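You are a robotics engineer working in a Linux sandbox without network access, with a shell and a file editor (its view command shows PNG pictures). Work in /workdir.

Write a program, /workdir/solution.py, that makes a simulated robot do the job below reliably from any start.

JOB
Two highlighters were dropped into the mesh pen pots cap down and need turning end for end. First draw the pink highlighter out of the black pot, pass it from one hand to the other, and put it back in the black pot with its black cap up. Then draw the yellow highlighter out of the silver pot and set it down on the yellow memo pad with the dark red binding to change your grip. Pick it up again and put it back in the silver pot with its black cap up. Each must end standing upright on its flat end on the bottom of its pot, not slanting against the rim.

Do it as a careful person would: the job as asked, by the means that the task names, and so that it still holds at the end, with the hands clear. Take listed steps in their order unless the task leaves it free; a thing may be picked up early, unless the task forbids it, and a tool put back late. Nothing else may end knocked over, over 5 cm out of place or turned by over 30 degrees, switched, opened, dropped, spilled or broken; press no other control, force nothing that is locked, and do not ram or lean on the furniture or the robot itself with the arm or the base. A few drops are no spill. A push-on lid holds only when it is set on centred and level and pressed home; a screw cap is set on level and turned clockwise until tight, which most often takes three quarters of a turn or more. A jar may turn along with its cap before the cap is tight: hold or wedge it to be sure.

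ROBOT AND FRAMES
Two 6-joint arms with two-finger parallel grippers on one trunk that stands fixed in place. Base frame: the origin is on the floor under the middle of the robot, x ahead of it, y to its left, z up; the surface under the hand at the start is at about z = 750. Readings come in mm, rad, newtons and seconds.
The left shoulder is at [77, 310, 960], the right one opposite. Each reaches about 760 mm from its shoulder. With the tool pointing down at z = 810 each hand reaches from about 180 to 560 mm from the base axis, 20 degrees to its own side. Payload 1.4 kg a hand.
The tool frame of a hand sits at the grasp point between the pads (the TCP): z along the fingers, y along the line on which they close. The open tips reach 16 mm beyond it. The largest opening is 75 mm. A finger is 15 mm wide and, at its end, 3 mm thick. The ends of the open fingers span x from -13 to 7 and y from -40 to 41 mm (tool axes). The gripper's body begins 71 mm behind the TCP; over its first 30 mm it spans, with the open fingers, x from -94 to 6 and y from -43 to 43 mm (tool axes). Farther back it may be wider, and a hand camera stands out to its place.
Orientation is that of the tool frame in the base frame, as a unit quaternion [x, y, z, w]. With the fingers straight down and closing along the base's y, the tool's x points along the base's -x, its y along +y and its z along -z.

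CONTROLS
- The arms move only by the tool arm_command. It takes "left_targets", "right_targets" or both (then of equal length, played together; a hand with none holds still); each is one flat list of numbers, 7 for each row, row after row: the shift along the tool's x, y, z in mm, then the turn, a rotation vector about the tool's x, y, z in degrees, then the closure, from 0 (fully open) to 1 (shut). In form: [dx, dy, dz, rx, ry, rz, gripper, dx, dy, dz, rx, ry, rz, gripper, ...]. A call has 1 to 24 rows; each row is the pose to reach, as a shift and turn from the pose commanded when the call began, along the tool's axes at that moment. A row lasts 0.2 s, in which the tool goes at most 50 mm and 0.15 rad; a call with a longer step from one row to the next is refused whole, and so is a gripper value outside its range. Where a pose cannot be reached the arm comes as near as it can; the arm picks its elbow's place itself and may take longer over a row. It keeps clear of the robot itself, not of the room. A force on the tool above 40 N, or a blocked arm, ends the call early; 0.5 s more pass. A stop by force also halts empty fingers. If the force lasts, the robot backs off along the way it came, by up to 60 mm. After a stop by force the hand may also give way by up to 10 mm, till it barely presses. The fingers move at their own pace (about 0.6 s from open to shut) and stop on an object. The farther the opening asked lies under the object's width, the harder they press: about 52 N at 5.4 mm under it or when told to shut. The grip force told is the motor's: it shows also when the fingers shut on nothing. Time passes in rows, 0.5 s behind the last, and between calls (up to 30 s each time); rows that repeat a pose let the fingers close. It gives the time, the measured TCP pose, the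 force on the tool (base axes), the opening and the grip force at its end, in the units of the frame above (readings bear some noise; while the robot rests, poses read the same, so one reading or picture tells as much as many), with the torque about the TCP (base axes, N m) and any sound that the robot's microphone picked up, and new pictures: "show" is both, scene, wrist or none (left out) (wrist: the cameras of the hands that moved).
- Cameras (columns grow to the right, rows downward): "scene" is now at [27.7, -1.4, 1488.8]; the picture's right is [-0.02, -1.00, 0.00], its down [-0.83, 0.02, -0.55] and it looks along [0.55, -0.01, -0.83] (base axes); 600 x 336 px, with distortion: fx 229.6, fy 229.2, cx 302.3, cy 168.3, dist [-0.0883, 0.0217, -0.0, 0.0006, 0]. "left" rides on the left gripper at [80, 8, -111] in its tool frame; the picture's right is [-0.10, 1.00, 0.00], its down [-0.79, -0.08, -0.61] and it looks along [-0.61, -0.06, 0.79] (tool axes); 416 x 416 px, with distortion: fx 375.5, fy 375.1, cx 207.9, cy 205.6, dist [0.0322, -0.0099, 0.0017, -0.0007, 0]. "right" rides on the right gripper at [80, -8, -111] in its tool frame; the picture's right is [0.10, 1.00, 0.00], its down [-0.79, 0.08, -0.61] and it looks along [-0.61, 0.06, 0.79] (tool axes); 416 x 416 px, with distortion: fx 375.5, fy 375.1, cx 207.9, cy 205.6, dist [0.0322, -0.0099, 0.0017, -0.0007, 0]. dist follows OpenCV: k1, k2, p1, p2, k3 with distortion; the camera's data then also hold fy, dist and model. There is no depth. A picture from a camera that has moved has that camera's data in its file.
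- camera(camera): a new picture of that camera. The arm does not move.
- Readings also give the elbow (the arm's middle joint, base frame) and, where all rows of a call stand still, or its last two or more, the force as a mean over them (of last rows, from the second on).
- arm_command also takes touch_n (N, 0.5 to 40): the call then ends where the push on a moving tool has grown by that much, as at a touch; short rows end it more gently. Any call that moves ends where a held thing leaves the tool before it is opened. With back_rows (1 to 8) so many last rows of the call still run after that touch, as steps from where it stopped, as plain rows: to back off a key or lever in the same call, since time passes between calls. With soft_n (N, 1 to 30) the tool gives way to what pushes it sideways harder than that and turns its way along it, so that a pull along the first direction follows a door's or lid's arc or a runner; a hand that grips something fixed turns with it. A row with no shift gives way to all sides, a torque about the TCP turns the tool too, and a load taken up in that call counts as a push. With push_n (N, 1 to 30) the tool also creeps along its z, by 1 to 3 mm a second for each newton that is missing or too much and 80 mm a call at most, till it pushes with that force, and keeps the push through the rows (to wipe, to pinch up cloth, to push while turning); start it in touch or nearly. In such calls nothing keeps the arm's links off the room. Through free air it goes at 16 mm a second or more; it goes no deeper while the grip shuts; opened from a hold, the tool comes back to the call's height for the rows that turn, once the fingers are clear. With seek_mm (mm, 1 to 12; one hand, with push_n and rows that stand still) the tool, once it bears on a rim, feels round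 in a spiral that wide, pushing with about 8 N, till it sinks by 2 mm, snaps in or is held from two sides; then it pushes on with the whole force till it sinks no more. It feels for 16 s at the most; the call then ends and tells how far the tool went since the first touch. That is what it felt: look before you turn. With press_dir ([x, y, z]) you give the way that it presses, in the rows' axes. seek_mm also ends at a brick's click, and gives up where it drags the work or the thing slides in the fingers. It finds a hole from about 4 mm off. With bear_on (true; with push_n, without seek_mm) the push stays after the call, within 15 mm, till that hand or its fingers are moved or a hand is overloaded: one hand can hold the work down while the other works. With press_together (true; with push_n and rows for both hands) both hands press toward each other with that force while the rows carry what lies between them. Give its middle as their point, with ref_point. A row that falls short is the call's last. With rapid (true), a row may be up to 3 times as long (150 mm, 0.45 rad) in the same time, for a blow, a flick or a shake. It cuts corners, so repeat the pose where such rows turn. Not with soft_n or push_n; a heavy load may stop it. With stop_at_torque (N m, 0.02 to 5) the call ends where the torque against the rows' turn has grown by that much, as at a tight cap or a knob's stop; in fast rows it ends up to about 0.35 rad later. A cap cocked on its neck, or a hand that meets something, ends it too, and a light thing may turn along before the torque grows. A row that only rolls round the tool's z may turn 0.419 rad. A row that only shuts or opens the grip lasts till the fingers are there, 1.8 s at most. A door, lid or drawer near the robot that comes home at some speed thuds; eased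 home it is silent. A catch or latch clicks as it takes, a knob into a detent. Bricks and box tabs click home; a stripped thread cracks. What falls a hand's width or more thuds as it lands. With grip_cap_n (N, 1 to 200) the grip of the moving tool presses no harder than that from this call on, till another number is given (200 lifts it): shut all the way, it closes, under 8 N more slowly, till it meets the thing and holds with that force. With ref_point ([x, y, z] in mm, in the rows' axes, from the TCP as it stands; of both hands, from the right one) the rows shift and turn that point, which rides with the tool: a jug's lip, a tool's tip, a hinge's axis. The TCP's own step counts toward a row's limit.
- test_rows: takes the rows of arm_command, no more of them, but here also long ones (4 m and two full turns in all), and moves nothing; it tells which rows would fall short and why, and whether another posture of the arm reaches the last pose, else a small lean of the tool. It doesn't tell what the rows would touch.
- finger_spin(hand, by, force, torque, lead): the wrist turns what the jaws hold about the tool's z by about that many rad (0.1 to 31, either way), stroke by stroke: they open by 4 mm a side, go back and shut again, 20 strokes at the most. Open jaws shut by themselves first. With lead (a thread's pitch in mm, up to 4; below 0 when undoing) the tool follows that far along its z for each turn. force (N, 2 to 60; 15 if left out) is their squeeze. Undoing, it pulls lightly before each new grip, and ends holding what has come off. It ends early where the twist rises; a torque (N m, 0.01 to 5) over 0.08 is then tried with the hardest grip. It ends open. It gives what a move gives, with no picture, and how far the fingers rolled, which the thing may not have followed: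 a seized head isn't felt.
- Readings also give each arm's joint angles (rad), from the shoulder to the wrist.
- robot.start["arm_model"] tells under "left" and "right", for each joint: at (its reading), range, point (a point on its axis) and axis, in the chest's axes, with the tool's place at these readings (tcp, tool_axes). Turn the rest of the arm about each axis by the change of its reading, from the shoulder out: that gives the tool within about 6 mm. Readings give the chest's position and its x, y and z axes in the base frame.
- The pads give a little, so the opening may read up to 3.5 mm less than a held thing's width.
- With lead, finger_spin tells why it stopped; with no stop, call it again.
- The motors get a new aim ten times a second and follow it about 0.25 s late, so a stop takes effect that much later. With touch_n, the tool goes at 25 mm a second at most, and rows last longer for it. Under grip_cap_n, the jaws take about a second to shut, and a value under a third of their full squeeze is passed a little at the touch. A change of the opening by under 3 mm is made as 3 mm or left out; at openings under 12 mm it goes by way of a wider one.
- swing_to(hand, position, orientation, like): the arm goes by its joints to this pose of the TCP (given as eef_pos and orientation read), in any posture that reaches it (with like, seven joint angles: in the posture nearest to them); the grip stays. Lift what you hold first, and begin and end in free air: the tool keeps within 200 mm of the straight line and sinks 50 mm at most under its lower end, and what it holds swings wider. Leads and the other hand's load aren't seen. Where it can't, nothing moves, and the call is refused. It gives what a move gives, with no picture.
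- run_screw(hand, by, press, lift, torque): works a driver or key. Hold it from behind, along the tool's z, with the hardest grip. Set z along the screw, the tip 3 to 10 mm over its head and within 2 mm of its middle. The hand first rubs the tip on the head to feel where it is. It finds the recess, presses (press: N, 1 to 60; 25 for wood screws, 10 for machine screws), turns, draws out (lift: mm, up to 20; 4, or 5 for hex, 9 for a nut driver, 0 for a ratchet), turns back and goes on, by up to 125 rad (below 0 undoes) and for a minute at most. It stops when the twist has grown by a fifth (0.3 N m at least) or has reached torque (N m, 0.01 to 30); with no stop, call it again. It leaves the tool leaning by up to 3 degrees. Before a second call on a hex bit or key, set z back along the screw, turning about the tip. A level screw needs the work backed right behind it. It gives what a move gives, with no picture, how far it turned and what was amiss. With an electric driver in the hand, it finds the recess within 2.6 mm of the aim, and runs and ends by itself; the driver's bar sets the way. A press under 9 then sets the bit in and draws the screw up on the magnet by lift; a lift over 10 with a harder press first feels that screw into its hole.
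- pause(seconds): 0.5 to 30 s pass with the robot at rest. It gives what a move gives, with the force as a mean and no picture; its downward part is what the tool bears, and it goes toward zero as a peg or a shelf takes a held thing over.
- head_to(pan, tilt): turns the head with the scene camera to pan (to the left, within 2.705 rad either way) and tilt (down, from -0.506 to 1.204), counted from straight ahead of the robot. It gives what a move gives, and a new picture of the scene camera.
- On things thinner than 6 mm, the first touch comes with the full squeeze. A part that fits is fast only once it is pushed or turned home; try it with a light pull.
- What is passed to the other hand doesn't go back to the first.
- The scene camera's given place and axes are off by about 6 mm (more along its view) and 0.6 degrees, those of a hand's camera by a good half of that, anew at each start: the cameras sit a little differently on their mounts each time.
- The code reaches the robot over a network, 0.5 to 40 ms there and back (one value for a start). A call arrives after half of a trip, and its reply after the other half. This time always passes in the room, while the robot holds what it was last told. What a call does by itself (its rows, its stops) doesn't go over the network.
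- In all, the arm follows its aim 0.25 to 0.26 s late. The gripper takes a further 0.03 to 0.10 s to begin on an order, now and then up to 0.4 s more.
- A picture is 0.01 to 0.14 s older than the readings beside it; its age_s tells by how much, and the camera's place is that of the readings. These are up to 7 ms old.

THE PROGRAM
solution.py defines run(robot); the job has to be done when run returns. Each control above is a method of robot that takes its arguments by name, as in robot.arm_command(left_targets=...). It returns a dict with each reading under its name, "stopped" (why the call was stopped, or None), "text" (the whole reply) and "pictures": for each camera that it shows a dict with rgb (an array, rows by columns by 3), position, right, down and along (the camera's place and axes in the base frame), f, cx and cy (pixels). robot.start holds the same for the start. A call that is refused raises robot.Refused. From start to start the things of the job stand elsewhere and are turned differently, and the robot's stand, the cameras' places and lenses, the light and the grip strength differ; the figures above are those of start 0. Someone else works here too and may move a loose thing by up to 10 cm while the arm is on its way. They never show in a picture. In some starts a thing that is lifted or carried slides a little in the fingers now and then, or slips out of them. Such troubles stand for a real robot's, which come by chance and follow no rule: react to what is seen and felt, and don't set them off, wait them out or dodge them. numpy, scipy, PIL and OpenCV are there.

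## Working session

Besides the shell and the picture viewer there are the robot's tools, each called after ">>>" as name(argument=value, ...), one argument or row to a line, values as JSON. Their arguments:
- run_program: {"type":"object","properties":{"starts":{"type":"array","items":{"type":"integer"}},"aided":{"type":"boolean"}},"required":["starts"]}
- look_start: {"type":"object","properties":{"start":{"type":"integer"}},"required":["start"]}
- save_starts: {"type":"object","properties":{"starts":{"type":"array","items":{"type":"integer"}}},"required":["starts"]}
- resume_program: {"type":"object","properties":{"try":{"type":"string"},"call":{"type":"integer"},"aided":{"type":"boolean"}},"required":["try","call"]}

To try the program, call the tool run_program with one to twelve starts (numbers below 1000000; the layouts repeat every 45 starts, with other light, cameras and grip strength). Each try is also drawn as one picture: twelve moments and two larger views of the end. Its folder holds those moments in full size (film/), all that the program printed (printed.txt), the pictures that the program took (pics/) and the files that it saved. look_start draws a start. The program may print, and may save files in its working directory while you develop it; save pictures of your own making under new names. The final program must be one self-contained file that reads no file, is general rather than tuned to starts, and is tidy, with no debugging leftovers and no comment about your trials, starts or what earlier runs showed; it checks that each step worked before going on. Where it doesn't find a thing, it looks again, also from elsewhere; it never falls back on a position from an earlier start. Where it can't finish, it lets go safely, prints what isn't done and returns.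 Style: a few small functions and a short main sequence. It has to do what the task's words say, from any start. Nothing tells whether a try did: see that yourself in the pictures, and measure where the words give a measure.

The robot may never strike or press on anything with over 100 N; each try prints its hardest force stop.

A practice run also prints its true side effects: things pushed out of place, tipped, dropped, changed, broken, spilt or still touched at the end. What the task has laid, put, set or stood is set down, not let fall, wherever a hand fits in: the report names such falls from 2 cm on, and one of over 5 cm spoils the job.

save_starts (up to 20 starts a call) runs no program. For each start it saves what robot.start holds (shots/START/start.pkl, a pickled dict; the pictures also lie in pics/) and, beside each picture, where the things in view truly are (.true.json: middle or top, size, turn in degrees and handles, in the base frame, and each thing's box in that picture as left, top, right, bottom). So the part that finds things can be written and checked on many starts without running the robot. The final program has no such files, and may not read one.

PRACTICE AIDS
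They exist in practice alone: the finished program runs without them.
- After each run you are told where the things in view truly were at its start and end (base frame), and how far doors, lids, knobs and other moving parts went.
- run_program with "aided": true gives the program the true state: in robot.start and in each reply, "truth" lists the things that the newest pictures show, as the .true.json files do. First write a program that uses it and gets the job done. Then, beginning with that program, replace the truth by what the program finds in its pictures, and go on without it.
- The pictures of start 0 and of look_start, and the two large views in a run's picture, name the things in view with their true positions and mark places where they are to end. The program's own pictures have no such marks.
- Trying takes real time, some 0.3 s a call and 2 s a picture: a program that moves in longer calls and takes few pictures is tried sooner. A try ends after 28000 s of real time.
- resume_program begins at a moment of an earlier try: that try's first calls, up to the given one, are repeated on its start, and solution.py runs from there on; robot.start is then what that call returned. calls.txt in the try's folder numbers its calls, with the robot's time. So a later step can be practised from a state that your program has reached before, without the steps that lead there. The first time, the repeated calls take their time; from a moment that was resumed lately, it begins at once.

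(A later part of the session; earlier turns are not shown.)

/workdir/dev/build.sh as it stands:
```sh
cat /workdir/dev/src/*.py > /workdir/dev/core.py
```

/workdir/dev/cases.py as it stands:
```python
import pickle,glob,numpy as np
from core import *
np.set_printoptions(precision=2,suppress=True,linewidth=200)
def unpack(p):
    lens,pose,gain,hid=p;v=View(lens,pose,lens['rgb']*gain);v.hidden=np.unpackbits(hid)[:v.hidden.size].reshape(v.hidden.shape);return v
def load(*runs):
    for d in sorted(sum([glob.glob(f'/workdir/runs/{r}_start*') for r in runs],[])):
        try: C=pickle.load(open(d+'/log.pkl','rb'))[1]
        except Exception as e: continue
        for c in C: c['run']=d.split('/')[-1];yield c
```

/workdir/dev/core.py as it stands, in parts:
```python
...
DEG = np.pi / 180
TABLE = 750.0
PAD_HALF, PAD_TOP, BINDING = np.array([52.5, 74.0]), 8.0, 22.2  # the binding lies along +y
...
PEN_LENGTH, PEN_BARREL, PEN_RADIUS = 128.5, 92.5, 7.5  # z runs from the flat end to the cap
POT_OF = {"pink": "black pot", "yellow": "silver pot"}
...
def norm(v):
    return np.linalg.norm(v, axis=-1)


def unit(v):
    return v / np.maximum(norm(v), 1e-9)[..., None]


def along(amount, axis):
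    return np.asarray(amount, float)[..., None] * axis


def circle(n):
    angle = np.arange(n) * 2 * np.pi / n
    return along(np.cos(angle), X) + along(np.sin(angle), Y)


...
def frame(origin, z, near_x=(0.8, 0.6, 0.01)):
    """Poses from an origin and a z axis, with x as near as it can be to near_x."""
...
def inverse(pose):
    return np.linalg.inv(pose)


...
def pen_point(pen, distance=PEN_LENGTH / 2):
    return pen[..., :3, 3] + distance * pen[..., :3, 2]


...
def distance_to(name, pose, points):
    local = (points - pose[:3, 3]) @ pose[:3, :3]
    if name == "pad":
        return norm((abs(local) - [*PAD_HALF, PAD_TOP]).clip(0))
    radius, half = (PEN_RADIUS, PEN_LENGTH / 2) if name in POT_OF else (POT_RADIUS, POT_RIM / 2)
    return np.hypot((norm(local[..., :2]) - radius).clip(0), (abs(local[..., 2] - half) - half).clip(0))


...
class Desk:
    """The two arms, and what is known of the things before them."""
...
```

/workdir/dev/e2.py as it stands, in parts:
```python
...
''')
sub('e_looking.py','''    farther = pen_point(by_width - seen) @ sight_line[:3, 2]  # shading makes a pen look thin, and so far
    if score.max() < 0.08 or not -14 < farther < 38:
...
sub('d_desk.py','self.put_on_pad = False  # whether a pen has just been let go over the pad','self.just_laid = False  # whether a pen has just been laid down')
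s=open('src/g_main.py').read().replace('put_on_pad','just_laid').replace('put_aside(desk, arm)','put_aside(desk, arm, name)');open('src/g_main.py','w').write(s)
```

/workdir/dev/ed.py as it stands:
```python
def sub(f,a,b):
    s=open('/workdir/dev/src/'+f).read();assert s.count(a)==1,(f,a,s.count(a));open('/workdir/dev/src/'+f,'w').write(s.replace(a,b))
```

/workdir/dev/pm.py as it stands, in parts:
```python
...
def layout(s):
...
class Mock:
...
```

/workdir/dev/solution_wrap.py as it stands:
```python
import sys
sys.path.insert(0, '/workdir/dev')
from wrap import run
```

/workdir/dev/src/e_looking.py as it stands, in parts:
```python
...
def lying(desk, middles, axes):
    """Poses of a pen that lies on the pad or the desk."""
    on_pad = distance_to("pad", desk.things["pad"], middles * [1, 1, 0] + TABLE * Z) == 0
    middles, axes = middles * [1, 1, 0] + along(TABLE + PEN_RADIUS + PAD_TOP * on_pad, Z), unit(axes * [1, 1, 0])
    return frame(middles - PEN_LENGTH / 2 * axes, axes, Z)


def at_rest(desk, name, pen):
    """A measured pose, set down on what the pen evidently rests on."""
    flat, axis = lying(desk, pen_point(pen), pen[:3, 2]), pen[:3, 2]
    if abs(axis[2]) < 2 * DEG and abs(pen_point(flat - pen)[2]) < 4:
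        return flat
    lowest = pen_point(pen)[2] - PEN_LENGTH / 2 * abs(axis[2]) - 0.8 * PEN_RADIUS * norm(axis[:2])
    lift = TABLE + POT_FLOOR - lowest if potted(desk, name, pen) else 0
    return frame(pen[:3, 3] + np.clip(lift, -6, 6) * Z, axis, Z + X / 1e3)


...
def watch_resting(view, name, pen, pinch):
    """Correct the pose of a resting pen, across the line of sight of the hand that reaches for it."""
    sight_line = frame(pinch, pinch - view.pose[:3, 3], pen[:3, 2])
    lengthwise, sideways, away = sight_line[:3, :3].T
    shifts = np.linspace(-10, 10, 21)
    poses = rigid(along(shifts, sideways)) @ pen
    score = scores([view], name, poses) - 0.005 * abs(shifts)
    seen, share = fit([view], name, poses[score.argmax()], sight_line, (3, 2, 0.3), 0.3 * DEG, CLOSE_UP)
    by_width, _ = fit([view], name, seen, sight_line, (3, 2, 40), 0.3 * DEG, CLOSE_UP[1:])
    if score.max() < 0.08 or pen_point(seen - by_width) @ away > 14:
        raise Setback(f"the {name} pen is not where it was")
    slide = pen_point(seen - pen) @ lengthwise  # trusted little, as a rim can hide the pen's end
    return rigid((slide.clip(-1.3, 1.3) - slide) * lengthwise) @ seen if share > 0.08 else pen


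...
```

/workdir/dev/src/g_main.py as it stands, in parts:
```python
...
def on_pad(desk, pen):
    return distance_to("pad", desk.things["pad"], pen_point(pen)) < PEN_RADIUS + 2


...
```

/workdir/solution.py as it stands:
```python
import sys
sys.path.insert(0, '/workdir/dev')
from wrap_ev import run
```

```bash
cd /workdir/runs; grep -v "CAL\|fit .* pot" 022_start13/trace.txt | cut -c1-200 | awk '/EVENT pad/{f=1} f' | sed -n 18,110p
```

```text
[165 230s]  glide left miss [-0.3 -1.4 -0.5  0.3  0.5  0.1] tol 2 at [347.5 271.5 776.5]
[166 231s]  grip left 18.0 gap 18.5
[167 232s]  grip left 24 gap 24.4
[168 233s]  grip left 40.0 gap 40.4
[169 235s]  glide left miss [-0.2 -1.6 -2.6  0.1 -0.   0.1] tol 10 at [346.4 270.6 851. ]
[169 235s] LOCATE pad
[172 237s]  fit 65 pad share 0.59 moved [-1.  -0.7  0.9 -0.3  0.2  2.8] [324.9 143.8 750.9]
[172 237s] LOCATE yellow
[178 244s]  fit 66 yellow share 0.79 moved [ 0.4 -0.3  0.2  0.   0.1 -0. ] mid[340.2 219.1 758.8] ax[-11.  -99.2   7. ] tilt 86.0
[178 244s] EVENT repick [ 16.2 -76.4   0. ]
[178 244s] PICK yellow
[178 244s] PRINT Setback: there is no way to grip the yellow pen
[178 244s] RECOVER
[178 244s] LOCATE yellow
[184 252s]  fit 68 yellow share 0.69 moved [-0.1 -0.1  0.1 -0.3  0.4 -0. ] mid[345.1 219.1 758.3] ax[-10.7 -99.    8.7] tilt 85.0
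[184 252s] PICK yellow
[184 252s] PRINT Setback: there is no way to grip the yellow pen
[184 252s] RECOVER
[184 252s] LOCATE yellow
[190 260s]  fit 70 yellow share 0.86 moved [ 0.3 -0.3  0.2 -0.   0.1 -0. ] mid[340.  219.3 758.5] ax[-11.1 -99.1   7.1] tilt 85.9
[190 260s] PICK yellow
[190 260s] PRINT Setback: there is no way to grip the yellow pen
[190 260s] RECOVER
[190 260s] LOCATE yellow
[196 269s]  fit 72 yellow share 0.78 moved [ 0.4  0.3  0.3 -0.   0.1 -0. ] mid[345.8 219.7 758.7] ax[ -9.8 -99.3   6.2] tilt 86.4
[196 269s] PICK yellow
[196 269s]  plan grip the yellow pen 6.7 [0, 38, 0]
[196 269s] CLOSE_ON left alpha 90.0 skew 0.0 end [-9.  0. 11.] flat mid[345.8 219.7 758.7] ax[ -9.8 -99.3   6.2] tilt 86.4
[199 274s]  fit 74 yellow share 0.37 moved [ 0.2  1.7 -0.5 -0.1  0.  -0. ] mid[343.  220.5 758.9] ax[ -9.9 -99.3   6.2] tilt 86.4
[199 274s]  fit 75 yellow share 0.47 moved [13.3  0.4  6.5 -0.2  0.  -0. ] mid[341.9 214.8 772.5] ax[-10.2 -99.3   6.2] tilt 86.4
[199 274s] PRINT Setback: the yellow pen is not where it was
[199 274s] RECOVER
[200 276s]  grip left 40.0 gap 40.0
[201 276s]  glide left miss [-0.5  0.6 -0.1 -0.1  0.  -0. ] tol 10 at [350.8 279.1 841.4]
[201 276s] LOCATE yellow
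[207 282s]  fit 76 yellow share 0.74 moved [ 0.4  0.2  0.1 -0.   0.  -0. ] mid[344.3 220.4 758.5] ax[-10.  -99.3   6.8] tilt 86.1
[207 282s] PICK yellow
[207 282s] PRINT Setback: there is no way to grip the yellow pen
[207 282s] RECOVER
[207 282s] LOCATE yellow
[214 294s]  fit 78 yellow share 0.88 moved [ 0.3 -0.2  0.   0.1  0.2  0. ] mid[339.8 217.7 758.6] ax[-10.9 -99.1   7.2] tilt 85.9
[214 294s] PICK yellow
[214 294s] PRINT Setback: there is no way to grip the yellow pen
[214 294s] RECOVER
[214 294s] LOCATE yellow
[220 303s]  fit 80 yellow share 0.84 moved [ 0.7 -0.3  0.1 -0.  -0.  -0. ] mid[339.9 218.9 758.9] ax[-10.5 -99.2   6.8] tilt 86.1
[220 303s] PICK yellow
[220 303s]  plan grip the yellow pen 16.3 [0, 38, 0]
[220 303s] CLOSE_ON left alpha 90.0 skew 0.0 end [-9.  0. 11.] flat mid[339.9 218.9 758.9] ax[-10.5 -99.2   6.8] tilt 86.1
[224 312s]  fit 82 yellow share 0.33 moved [ 0.7 -1.9 -1.3 -0.   0.   0. ] mid[342.9 220.  759.5] ax[-10.5 -99.2   6.8] tilt 86.1
[224 312s]  fit 83 yellow share 0.49 moved [13.1  0.3  6.4  0.   0.   0. ] mid[342.1 214.5 773.1] ax[-10.4 -99.2   6.8] tilt 86.1
[224 312s] PRINT Setback: the yellow pen is not where it was
[224 312s] RECOVER
[225 314s]  grip left 40.0 gap 40.0
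[226 315s]  glide left miss [-0.2  0.1  0.1 -0.1 -0.   0.1] tol 10 at [345.5 279.  841.2]
[226 315s] LOCATE yellow
[233 324s]  fit 84 yellow share 0.84 moved [ 0.5 -0.3  0.   0.   0.  -0. ] mid[340.5 217.3 758.7] ax[-10.7 -99.2   6.9] tilt 86.0
[233 324s] PICK yellow
[233 324s] PRINT Setback: there is no way to grip the yellow pen
[233 324s] RECOVER
[233 324s] LOCATE yellow
[239 334s]  fit 86 yellow share 0.88 moved [ 0.5  0.3  0.1 -0.   0.1  0. ] mid[344.8 218.1 758.9] ax[-10.4 -99.1   7.9] tilt 85.5
[239 334s] PICK yellow
[239 334s] PRINT Setback: there is no way to grip the yellow pen
[239 334s] RECOVER
[239 334s] LOCATE yellow
[245 343s]  fit 88 yellow share 0.90 moved [ 0.4 -0.2 -0.  -0.   0.  -0. ] mid[339.  220.2 758.4] ax[-10.9 -99.2   5.9] tilt 86.6
[245 343s] PICK yellow
[245 343s] PRINT Setback: there is no way to grip the yellow pen
[245 343s] RECOVER
[245 343s] LOCATE yellow
[251 351s]  fit 90 yellow share 0.88 moved [ 0.4  0.1  0.1 -0.   0.1  0. ] mid[343.5 217.7 758.4] ax[-10.3 -99.2   7.8] tilt 85.5
[251 351s] PICK yellow
[251 351s] PRINT Setback: there is no way to grip the yellow pen
[251 351s] RECOVER
[251 351s] LOCATE yellow
[257 359s]  fit 92 yellow share 0.85 moved [ 0.4 -0.2 -0.6 -0.   0.1  0. ] mid[338.9 219.7 758.4] ax[-10.9 -99.2   6.4] tilt 86.3
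[257 359s] PICK yellow
[257 359s] PRINT Setback: there is no way to grip the yellow pen
[257 359s] RECOVER
[257 359s] LOCATE yellow
[263 367s]  fit 94 yellow share 0.89 moved [ 0.4  0.2  0.1 -0.   0.1 -0. ] mid[343.3 218.  758.6] ax[-10.8 -99.1   7.8] tilt 85.5
[263 367s] PICK yellow
[263 367s] PRINT Setback: there is no way to grip the yellow pen
[263 367s] RECOVER
[263 367s] LOCATE yellow
[270 379s]  fit 96 yellow share 0.84 moved [ 0.4 -0.3  0.1  0.   0.1 -0. ] mid[338.9 220.9 758.6] ax[-10.6 -99.2   7. ] tilt 86.0
[270 379s] PICK yellow
[270 379s] PRINT Setback: there is no way to grip the yellow pen
[270 379s] RECOVER
[270 379s] LOCATE yellow
[276 392s]  fit 98 yellow share 0.86 moved [ 0.4 -0.2  0.  -0.   0.1  0. ] mid[339.3 218.1 758.6] ax[-10.8 -99.1   7.3] tilt 85.8
[276 392s] PICK yellow
```

```bash
cd /workdir/dev; cat > t19.py <<'E'
from cases import *
import collections
out=[];prev=None
for c in load('016','018','019','022'):
    if c.get('pose') is None or c['name'] not in POT_OF: continue
    a=c['args']
    if np.size(a[1])==3 and a[1][2]==40:
        d=pen_point(c['pose']-c['out'][0])@a[0][:3,2];dist=norm(a[0][:3,3]-c['views'][0][1][:3,3])
        out.append((round(d,1),round(dist),round(c['out'][1],2),c['run'],c['k'],c['name'],round(c['pose'][2,2],2)))
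out.sort();print(len(out),np.percentile([o[0] for o in out],[0,5,50,95,99]))
for o in out[-22:]: print(*o)
E
python t19.py
```

```text
209 [-71.4  -20.4   -6.2    0.22  14.8 ]
-0.8 143 0.27 018_start48 23 pink -0.87
-0.7 209 0.74 018_start86 19 pink -0.87
-0.3 202 0.7 019_start25 19 pink -0.87
0.0 203 0.0 022_start13 19 pink -0.86
0.0 204 0.0 022_start1 19 pink -0.87
0.0 204 0.0 022_start24 19 pink -0.86
-0.0 205 0.0 022_start1 61 yellow -0.86
0.0 205 0.0 022_start6 19 pink -0.86
0.0 206 0.0 022_start20 19 pink -0.86
0.0 208 0.0 022_start24 61 yellow -0.87
0.1 160 0.47 018_start79 65 yellow -0.0
0.3 208 0.0 022_start20 69 yellow -0.0
1.1 159 0.14 019_start19 56 yellow -0.86
1.5 194 0.61 019_start21 19 pink -0.87
2.6 161 0.51 018_start84 65 yellow 0.0
9.6 203 0.43 018_start84 63 yellow 0.0
14.5 202 0.49 022_start13 115 yellow 0.06
14.6 204 0.49 022_start13 83 yellow 0.07
14.8 203 0.49 022_start13 105 yellow 0.06
14.8 204 0.47 022_start13 75 yellow 0.06
14.8 204 0.49 022_start13 109 yellow 0.07
15.0 203 0.49 022_start13 119 yellow 0.06
```

```bash
cd /workdir/dev; python - <<'E'
from ed import sub
sub('e_looking.py','''    """Poses of a pen that lies on the pad or the desk."""
    on_pad = distance_to("pad", desk.things["pad"], middles * [1, 1, 0] + TABLE * Z) == 0
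    middles, axes = middles * [1, 1, 0] + along(TABLE + PEN_RADIUS + PAD_TOP * on_pad, Z), unit(axes * [1, 1, 0])
    return frame(middles - PEN_LENGTH / 2 * axes, axes, Z)
''','''    """Poses of a pen that lies on the pad, on the desk, or from the desk up over the pad's edge."""
    middles, axes, half = middles * [1, 1, 0] + TABLE * Z, unit(axes * [1, 1, 0]), PEN_LENGTH / 2
    rise = slope = 0
    for edge in sorted(half * np.linspace(-1, 1, 33), key=abs, reverse=True):
        borne = distance_to("pad", desk.things["pad"], middles + edge * axes) == 0
        rise = np.where(borne, PAD_TOP * half / (half + abs(edge)), rise)
        slope = np.where(borne, PAD_TOP * np.sign(edge) / (half + abs(edge)), slope)
    axes = unit(axes + along(slope, Z))
    return frame(middles + along(PEN_RADIUS + rise, Z) - half * axes, axes, Z)
''')
sub('e_looking.py','''    if abs(axis[2]) < 2 * DEG and abs(pen_point(flat - pen)[2]) < 4:''','''    if norm(axis - flat[:3, 2]) < 2 * DEG and abs(pen_point(flat - pen)[2]) < 4:''')
sub('e_looking.py','@ away > 14:','@ away > 22:')
E
sh build.sh; python - <<'E'
from pm import *
m=Mock(13);d=m.desk=Desk(m);d.things=layout(13)
print(lying(d,np.array([354,210,0.]),np.array([-7,-49,0.])), pen_point(lying(d,np.array([354,210,0.]),np.array([-7,-49,0.]))))
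print(lying(d,np.zeros((0,1,3))+circle(48),circle(48)).shape, np.linspace(-1,1,33)[16])
E
python pm.py 13 34 8
```

```text
[[  0.   -1.   -0.1 363.1]
 [  0.1   0.1  -1.  273.4]
 [  1.    0.    0.1 757.5]
 [  0.    0.    0.    1. ]] [354.  210.  763.1]
(0, 48, 4, 4) 0.0
13 576 grip 4.2 L75t | room 4.3 s0.0 reach 511 | pass 6.6 | 3 | grip 8.4 L90t | room 4.4 s0.0 reach 612 | grip 2.8 L75t | 4 t=96 n=57 cpu=7
34 750 grip 5.2 L0t | room 4.5 s0.0 reach 475 | pass 6.6 | 3 | grip 25.4 L90t | room 4.4 s0.0 reach 599 | grip 15.4 L60t | room 18.4 s0.0 reach 493 | pass 6.8 | 5 t=116 n=66 cpu=5
8 787 bring 246.9 | carry 0.8 | grip 9.8 R40t | room 2.9 s0.1 reach 528 | pass 6.4 | 5 | grip 15.9 L90t | room 2.0 s0.3 reach 571 | grip 2.9 L75t | 4 t=146 n=79 cpu=5
```

>>> run_program(
  starts=[13,7,10,16,27,30],
)

```text
start 13: the program ran to its end; ended at 358 s after 256 calls; force stops 0; side effects: none; picture: runs/023_start13/film.png
truly, at the start (base frame, mm): highlighter middle [502.0, 81.0, 816.0], turned -92.0 degrees; pen pot top [493.0, 81.0, 754.0], turned -92.0 degrees; highlighter middle [461.0, -142.0, 815.0], turned -164.0 degrees; memo pad middle [332.0, 132.0, 754.0], turned 51.0 degrees; pen pot spare top [460.0, -134.0, 754.0], turned 5.0 degrees; pen pot middle [460.0, -134.0, 799.0], turned 5.0 degrees; highlighter cap middle [458.0, -117.0, 773.0], turned -164.0 degrees; pen pot middle [493.0, 81.0, 799.0], turned -92.0 degrees; highlighter cap middle [477.0, 81.0, 773.0], turned -92.0 degrees; artificial flower bunch middle [307.0, 511.0, 852.0], turned 4.0 degrees; ballpoint cap middle [541.0, 459.0, 865.0], turned 90.0 degrees; marker cap middle [442.0, 515.0, 862.0], turned 83.0 degrees; marker cap middle [456.0, 515.0, 862.0],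 turned 90.0 degrees; black-capped marker middle [443.0, 496.0, 814.0], turned 83.0 degrees; blue-capped marker middle [456.0, 496.0, 814.0], turned 90.0 degrees; ballpoint cap middle [561.0, 459.0, 865.0], turned 22.0 degrees
truly, at the end (base frame, mm): highlighter middle [490.0, 84.0, 815.0], turned 46.0 degrees; pen pot top [493.0, 81.0, 754.0], turned -92.0 degrees; highlighter middle [463.0, -132.0, 815.0], turned 0.0 degrees; memo pad middle [332.0, 132.0, 754.0], turned 51.0 degrees; pen pot spare top [460.0, -134.0, 754.0], turned 5.0 degrees; artificial flower bunch middle [307.0, 511.0, 852.0], turned 4.0 degrees; marker cap middle [442.0, 515.0, 862.0], turned 83.0 degrees; marker cap middle [456.0, 515.0, 862.0], turned 90.0 degrees; ballpoint cap middle [541.0, 459.0, 865.0], turned 90.0 degrees; blue-capped marker middle [456.0, 496.0, 814.0], turned 90.0 degrees; ballpoint cap middle [561.0, 459.0, 865.0], turned 22.0 degrees; flower pot middle [323.0, 528.0, 781.0], turned 4.0 degrees; red-capped marker middle [454.0, 538.0, 814.0], turned 180.0 degrees; pen stand middle [500.0, 509.0, 791.0], turned 0.0 degrees; ballpoint cap middle [551.0, 558.0, 864.0], turned -89.0 degrees; highlighter cap middle [463.0, -132.0, 864.0], turned 0.0 degrees
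EVENT pick pink [ 30. -51.   0.]
[55] Setback: the pink pen is not where it was
EVENT pad [16. 77.  0.]
EVENT repick [ 16. -76.   0.]
[174] Setback: the yellow pen is not where it was
[254] Both highlighters stand cap up in their pots.

start 7: the program ran to its end; ended at 323 s after 231 calls; force stops 0; side effects: none; picture: runs/023_start7/film.png
truly, at the start (base frame, mm): highlighter middle [482.0, 161.0, 816.0], turned 167.0 degrees; pen pot top [484.0, 170.0, 754.0], turned 167.0 degrees; highlighter middle [400.0, -138.0, 815.0], turned -169.0 degrees; memo pad middle [338.0, 1.0, 754.0], turned 75.0 degrees; pen pot spare top [400.0, -130.0, 754.0], turned 0.0 degrees; artificial flower bunch middle [257.0, 511.0, 852.0], turned 4.0 degrees; marker cap middle [392.0, 515.0, 862.0], turned 83.0 degrees; marker cap middle [406.0, 515.0, 862.0], turned 90.0 degrees; marker cap middle [403.0, 557.0, 861.0], turned 180.0 degrees; flower pot middle [273.0, 528.0, 781.0], turned 4.0 degrees; black-capped marker middle [393.0, 496.0, 814.0], turned 83.0 degrees; pen pot middle [400.0, -130.0, 799.0], turned 0.0 degrees; blue-capped marker middle [406.0, 496.0, 814.0], turned 90.0 degrees; red-capped marker middle [404.0, 538.0, 814.0], turned 180.0 degrees; highlighter cap middle [400.0, -113.0, 773.0], turned -169.0 degrees; ballpoint cap middle [491.0, 459.0, 865.0], turned 90.0 degrees
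truly, at the end (base frame, mm): highlighter middle [485.0, 170.0, 815.0], turned 65.0 degrees; highlighter middle [398.0, -131.0, 815.0], turned 5.0 degrees; memo pad middle [338.0, 1.0, 754.0], turned 75.0 degrees; pen pot spare top [400.0, -130.0, 754.0], turned 0.0 degrees; artificial flower bunch middle [257.0, 511.0, 852.0], turned 4.0 degrees; marker cap middle [392.0, 515.0, 862.0], turned 83.0 degrees; marker cap middle [406.0, 515.0, 862.0], turned 90.0 degrees; ballpoint cap middle [491.0, 459.0, 865.0], turned 90.0 degrees; marker cap middle [403.0, 557.0, 861.0], turned 180.0 degrees; ballpoint cap middle [511.0, 459.0, 865.0], turned 22.0 degrees; black-capped marker middle [393.0, 496.0, 814.0], turned 83.0 degrees; blue-capped marker middle [406.0, 496.0, 814.0], turned 90.0 degrees; red-capped marker middle [404.0, 538.0, 814.0], turned 180.0 degrees; flower pot middle [273.0, 528.0, 781.0], turned 4.0 degrees; ballpoint cap middle [501.0, 558.0, 864.0], turned -89.0 degrees; highlighter cap middle [398.0, -131.0, 864.0], turned 5.0 degrees
EVENT pick pink [-37.  37.   0.]
[57] Setback: the pink pen is not where it was
EVENT stand pink [-29. -57.  -0.]
[106] Setback: the black pot has been moved
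EVENT pad [ 9. 52.  0.]
[229] Both highlighters stand cap up in their pots.

start 10: the program ran to its end; ended at 326 s after 235 calls; force stops 0; side effects: none; picture: runs/023_start10/film.png
truly, at the start (base frame, mm): highlighter middle [482.0, 191.0, 816.0], turned -111.0 degrees; pen pot top [473.0, 194.0, 754.0], turned -110.0 degrees; highlighter middle [450.0, -138.0, 815.0], turned -169.0 degrees; memo pad middle [508.0, 18.0, 754.0], turned -4.0 degrees; artificial flower bunch middle [307.0, 511.0, 852.0], turned 4.0 degrees; marker cap middle [442.0, 515.0, 862.0], turned 83.0 degrees; flower pot middle [323.0, 528.0, 781.0], turned 4.0 degrees; marker cap middle [456.0, 515.0, 862.0], turned 90.0 degrees; pen pot middle [450.0, -130.0, 799.0], turned 0.0 degrees; marker cap middle [453.0, 557.0, 861.0], turned 180.0 degrees; black-capped marker middle [443.0, 496.0, 814.0], turned 83.0 degrees; highlighter cap middle [450.0, -113.0, 773.0], turned -169.0 degrees; blue-capped marker middle [456.0, 496.0, 814.0], turned 90.0 degrees; red-capped marker middle [454.0, 538.0, 814.0], turned 180.0 degrees; ballpoint cap middle [541.0, 459.0, 865.0], turned 90.0 degrees; ballpoint cap middle [541.0, 495.0, 862.0], turned 89.0 degrees
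truly, at the end (base frame, mm): highlighter middle [472.0, 197.0, 815.0], turned 70.0 degrees; pen pot top [473.0, 194.0, 754.0], turned -110.0 degrees; highlighter middle [452.0, -128.0, 815.0], turned 6.0 degrees; memo pad middle [508.0, 18.0, 754.0], turned -4.0 degrees; pen pot spare top [450.0, -130.0, 754.0], turned 0.0 degrees; artificial flower bunch middle [307.0, 511.0, 852.0], turned 4.0 degrees; marker cap middle [442.0, 515.0, 862.0], turned 83.0 degrees; marker cap middle [456.0, 515.0, 862.0], turned 90.0 degrees; marker cap middle [453.0, 557.0, 861.0], turned 180.0 degrees; highlighter cap middle [472.0, 197.0, 864.0], turned 70.0 degrees; black-capped marker middle [443.0, 496.0, 814.0], turned 83.0 degrees; ballpoint cap middle [541.0, 459.0, 865.0], turned 90.0 degrees; blue-capped marker middle [456.0, 496.0, 814.0], turned 90.0 degrees; flower pot middle [323.0, 528.0, 781.0], turned 4.0 degrees; ballpoint cap middle [561.0, 459.0, 865.0], turned 22.0 degrees; red-capped marker middle [454.0, 538.0, 814.0], turned 180.0 degrees
EVENT pick pink [-59.  29.   0.]
[56] Setback: the pink pen is not where it was
EVENT pad [-86.  26.   0.]
EVENT repick [-70. -53.  -0.]
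[172] Setback: the yellow pen is not where it was
[233] Both highlighters stand cap up in their pots.

start 16: the program ran to its end; ended at 330 s after 238 calls; force stops 0; side effects: none; picture: runs/023_start16/film.png
truly, at the start (base frame, mm): highlighter middle [539.0, 255.0, 816.0], turned 129.0 degrees; pen pot top [546.0, 261.0, 754.0], turned 130.0 degrees; highlighter middle [473.0, -57.0, 815.0], turned -143.0 degrees; memo pad middle [361.0, 111.0, 754.0], turned 2.0 degrees; pen pot spare top [469.0, -49.0, 754.0], turned 26.0 degrees; pen pot middle [469.0, -49.0, 799.0], turned 26.0 degrees; highlighter cap middle [461.0, -34.0, 773.0], turned -143.0 degrees; pen pot middle [546.0, 261.0, 799.0], turned 130.0 degrees; highlighter cap middle [558.0, 272.0, 773.0], turned 129.0 degrees; artificial flower bunch middle [307.0, 561.0, 852.0], turned 4.0 degrees; marker cap middle [442.0, 565.0, 862.0], turned 83.0 degrees; ballpoint cap middle [541.0, 509.0, 865.0], turned 90.0 degrees; marker cap middle [456.0, 565.0, 862.0], turned 90.0 degrees; ballpoint cap middle [561.0, 509.0, 865.0], turned 22.0 degrees; blue-capped marker middle [456.0, 546.0, 814.0], turned 90.0 degrees; ballpoint cap middle [541.0, 545.0, 862.0], turned 89.0 degrees
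truly, at the end (base frame, mm): highlighter middle [532.0, 250.0, 815.0], turned 53.0 degrees; pen pot top [545.0, 260.0, 754.0], turned 129.0 degrees; highlighter middle [470.0, -46.0, 815.0], turned 7.0 degrees; memo pad middle [361.0, 111.0, 754.0], turned 2.0 degrees; artificial flower bunch middle [307.0, 561.0, 852.0], turned 4.0 degrees; marker cap middle [442.0, 565.0, 862.0], turned 83.0 degrees; marker cap middle [456.0, 565.0, 862.0], turned 90.0 degrees; highlighter cap middle [532.0, 250.0, 864.0], turned 53.0 degrees; blue-capped marker middle [456.0, 546.0, 814.0], turned 90.0 degrees; ballpoint cap middle [561.0, 509.0, 865.0], turned 22.0 degrees; flower pot middle [323.0, 578.0, 781.0], turned 4.0 degrees; ballpoint pen middle [541.0, 527.0, 816.0], turned 90.0 degrees; pen pot middle [545.0, 260.0, 799.0], turned 129.0 degrees; pen stand middle [500.0, 559.0, 791.0], turned 0.0 degrees; ballpoint pen middle [557.0, 527.0, 816.0], turned 22.0 degrees; highlighter cap middle [470.0, -46.0, 864.0], turned 7.0 degrees
EVENT pick pink [-55. -66.  -0.]
[55] Setback: the pink pen is not where it was
EVENT stand pink [ -9. -57.  -0.]
[108] Setback: the black pot has been moved
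EVENT repick [46. 66.  0.]
[182] Setback: the yellow pen is not where it was
[236] Both highlighters stand cap up in their pots.

start 27: the program ran to its end; ended at 387 s after 274 calls; force stops 0; side effects: none; picture: runs/023_start27/film.png
truly, at the start (base frame, mm): highlighter middle [482.0, 198.0, 816.0], turned 77.0 degrees; pen pot top [491.0, 196.0, 754.0], turned 78.0 degrees; highlighter middle [450.0, -138.0, 815.0], turned -169.0 degrees; memo pad middle [340.0, 66.0, 754.0], turned 108.0 degrees; pen pot spare top [450.0, -130.0, 754.0], turned 0.0 degrees; artificial flower bunch middle [307.0, 511.0, 852.0], turned 4.0 degrees; flower pot middle [323.0, 528.0, 781.0], turned 4.0 degrees; marker cap middle [442.0, 515.0, 862.0], turned 83.0 degrees; marker cap middle [456.0, 515.0, 862.0], turned 90.0 degrees; marker cap middle [453.0, 557.0, 861.0], turned 180.0 degrees; black-capped marker middle [443.0, 496.0, 814.0], turned 83.0 degrees; pen pot middle [450.0, -130.0, 799.0], turned 0.0 degrees; blue-capped marker middle [456.0, 496.0, 814.0], turned 90.0 degrees; red-capped marker middle [454.0, 538.0, 814.0], turned 180.0 degrees; highlighter cap middle [450.0, -113.0, 773.0], turned -169.0 degrees; ballpoint cap middle [541.0, 459.0, 865.0], turned 90.0 degrees
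truly, at the end (base frame, mm): highlighter middle [491.0, 195.0, 815.0], turned 93.0 degrees; pen pot top [491.0, 196.0, 754.0], turned 78.0 degrees; highlighter middle [448.0, -130.0, 815.0], turned 7.0 degrees; memo pad middle [340.0, 66.0, 754.0], turned 108.0 degrees; artificial flower bunch middle [307.0, 511.0, 852.0], turned 4.0 degrees; marker cap middle [442.0, 515.0, 862.0], turned 83.0 degrees; marker cap middle [453.0, 557.0, 861.0], turned 180.0 degrees; black-capped marker middle [443.0, 496.0, 814.0], turned 83.0 degrees; ballpoint cap middle [541.0, 459.0, 865.0], turned 90.0 degrees; blue-capped marker middle [456.0, 496.0, 814.0], turned 90.0 degrees; flower pot middle [323.0, 528.0, 781.0], turned 4.0 degrees; ballpoint cap middle [541.0, 495.0, 862.0], turned 89.0 degrees; highlighter cap middle [491.0, 195.0, 864.0], turned 93.0 degrees; ballpoint cap middle [561.0, 459.0, 865.0], turned 22.0 degrees; red-capped marker middle [454.0, 538.0, 814.0], turned 180.0 degrees; ballpoint cap middle [564.0, 495.0, 862.0], turned 8.0 degrees
EVENT pick pink [42. 47.  0.]
[55] Setback: the pink pen is not where it was
EVENT pad [ 14. -57.   0.]
EVENT pick yellow [54. 28.  0.]
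[140] Setback: the yellow pen is not where it was
[272] Both highlighters stand cap up in their pots.

start 30: the program ran to its end; ended at 384 s after 276 calls; force stops 0; side effects: none; picture: runs/023_start30/film.png
truly, at the start (base frame, mm): highlighter middle [531.0, 136.0, 816.0], turned 66.0 degrees; pen pot top [539.0, 133.0, 754.0], turned 67.0 degrees; highlighter middle [500.0, -88.0, 815.0], turned -169.0 degrees; memo pad middle [368.0, 64.0, 754.0], turned 51.0 degrees; pen pot spare top [500.0, -80.0, 754.0], turned 0.0 degrees; artificial flower bunch middle [357.0, 561.0, 852.0], turned 4.0 degrees; flower pot middle [373.0, 578.0, 781.0], turned 4.0 degrees; marker cap middle [492.0, 565.0, 862.0], turned 83.0 degrees; marker cap middle [506.0, 565.0, 862.0], turned 90.0 degrees; marker cap middle [503.0, 607.0, 861.0], turned 180.0 degrees; black-capped marker middle [493.0, 546.0, 814.0], turned 83.0 degrees; blue-capped marker middle [506.0, 546.0, 814.0], turned 90.0 degrees; red-capped marker middle [504.0, 588.0, 814.0], turned 180.0 degrees; pen pot middle [500.0, -80.0, 799.0], turned 0.0 degrees; highlighter cap middle [500.0, -63.0, 773.0], turned -169.0 degrees; ballpoint cap middle [591.0, 509.0, 865.0], turned 90.0 degrees
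truly, at the end (base frame, mm): highlighter middle [537.0, 132.0, 815.0], turned 81.0 degrees; pen pot top [538.0, 134.0, 754.0], turned 67.0 degrees; highlighter middle [498.0, -79.0, 815.0], turned 35.0 degrees; memo pad middle [368.0, 64.0, 754.0], turned 51.0 degrees; pen pot spare top [500.0, -80.0, 754.0], turned 0.0 degrees; artificial flower bunch middle [357.0, 561.0, 852.0], turned 4.0 degrees; flower pot middle [373.0, 578.0, 781.0], turned 4.0 degrees; highlighter cap middle [537.0, 132.0, 864.0], turned 81.0 degrees; pen stand middle [550.0, 559.0, 791.0], turned 0.0 degrees; highlighter cap middle [498.0, -79.0, 864.0], turned 35.0 degrees; pen pot middle [538.0, 134.0, 799.0], turned 67.0 degrees; pen pot middle [500.0, -80.0, 799.0], turned 0.0 degrees
EVENT pad [-37. -70.  -0.]
EVENT pick yellow [22. 71.  0.]
[125] Setback: the yellow pen is not where it was
EVENT stand yellow [-75. -22.  -0.]
[239] Setback: the silver pot has been moved
[274] Both highlighters stand cap up in their pots.
```

```bash
cd /workdir/dev; python - <<'E'
from ed import sub
sub('g_main.py','''    return distance_to("pad", desk.things["pad"], pen_point(pen)) < PEN_RADIUS + 2
''','''    middle = pen_point(inverse(desk.things["pad"]) @ pen)
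    return bool(np.all(abs(middle - PAD_TOP * Z) < [*PAD_HALF - 10, 2 * PEN_RADIUS]))
''')
E
sh build.sh; python pm.py 13; cd ..; cp dev/solution_wrap.py solution.py
```

```text
13 576 grip 4.2 L75t | room 4.3 s0.0 reach 511 | pass 6.6 | 3 | grip 8.4 L90t | room 4.4 s0.0 reach 612 | grip 2.8 L75t | 4 t=96 n=57 cpu=7
```

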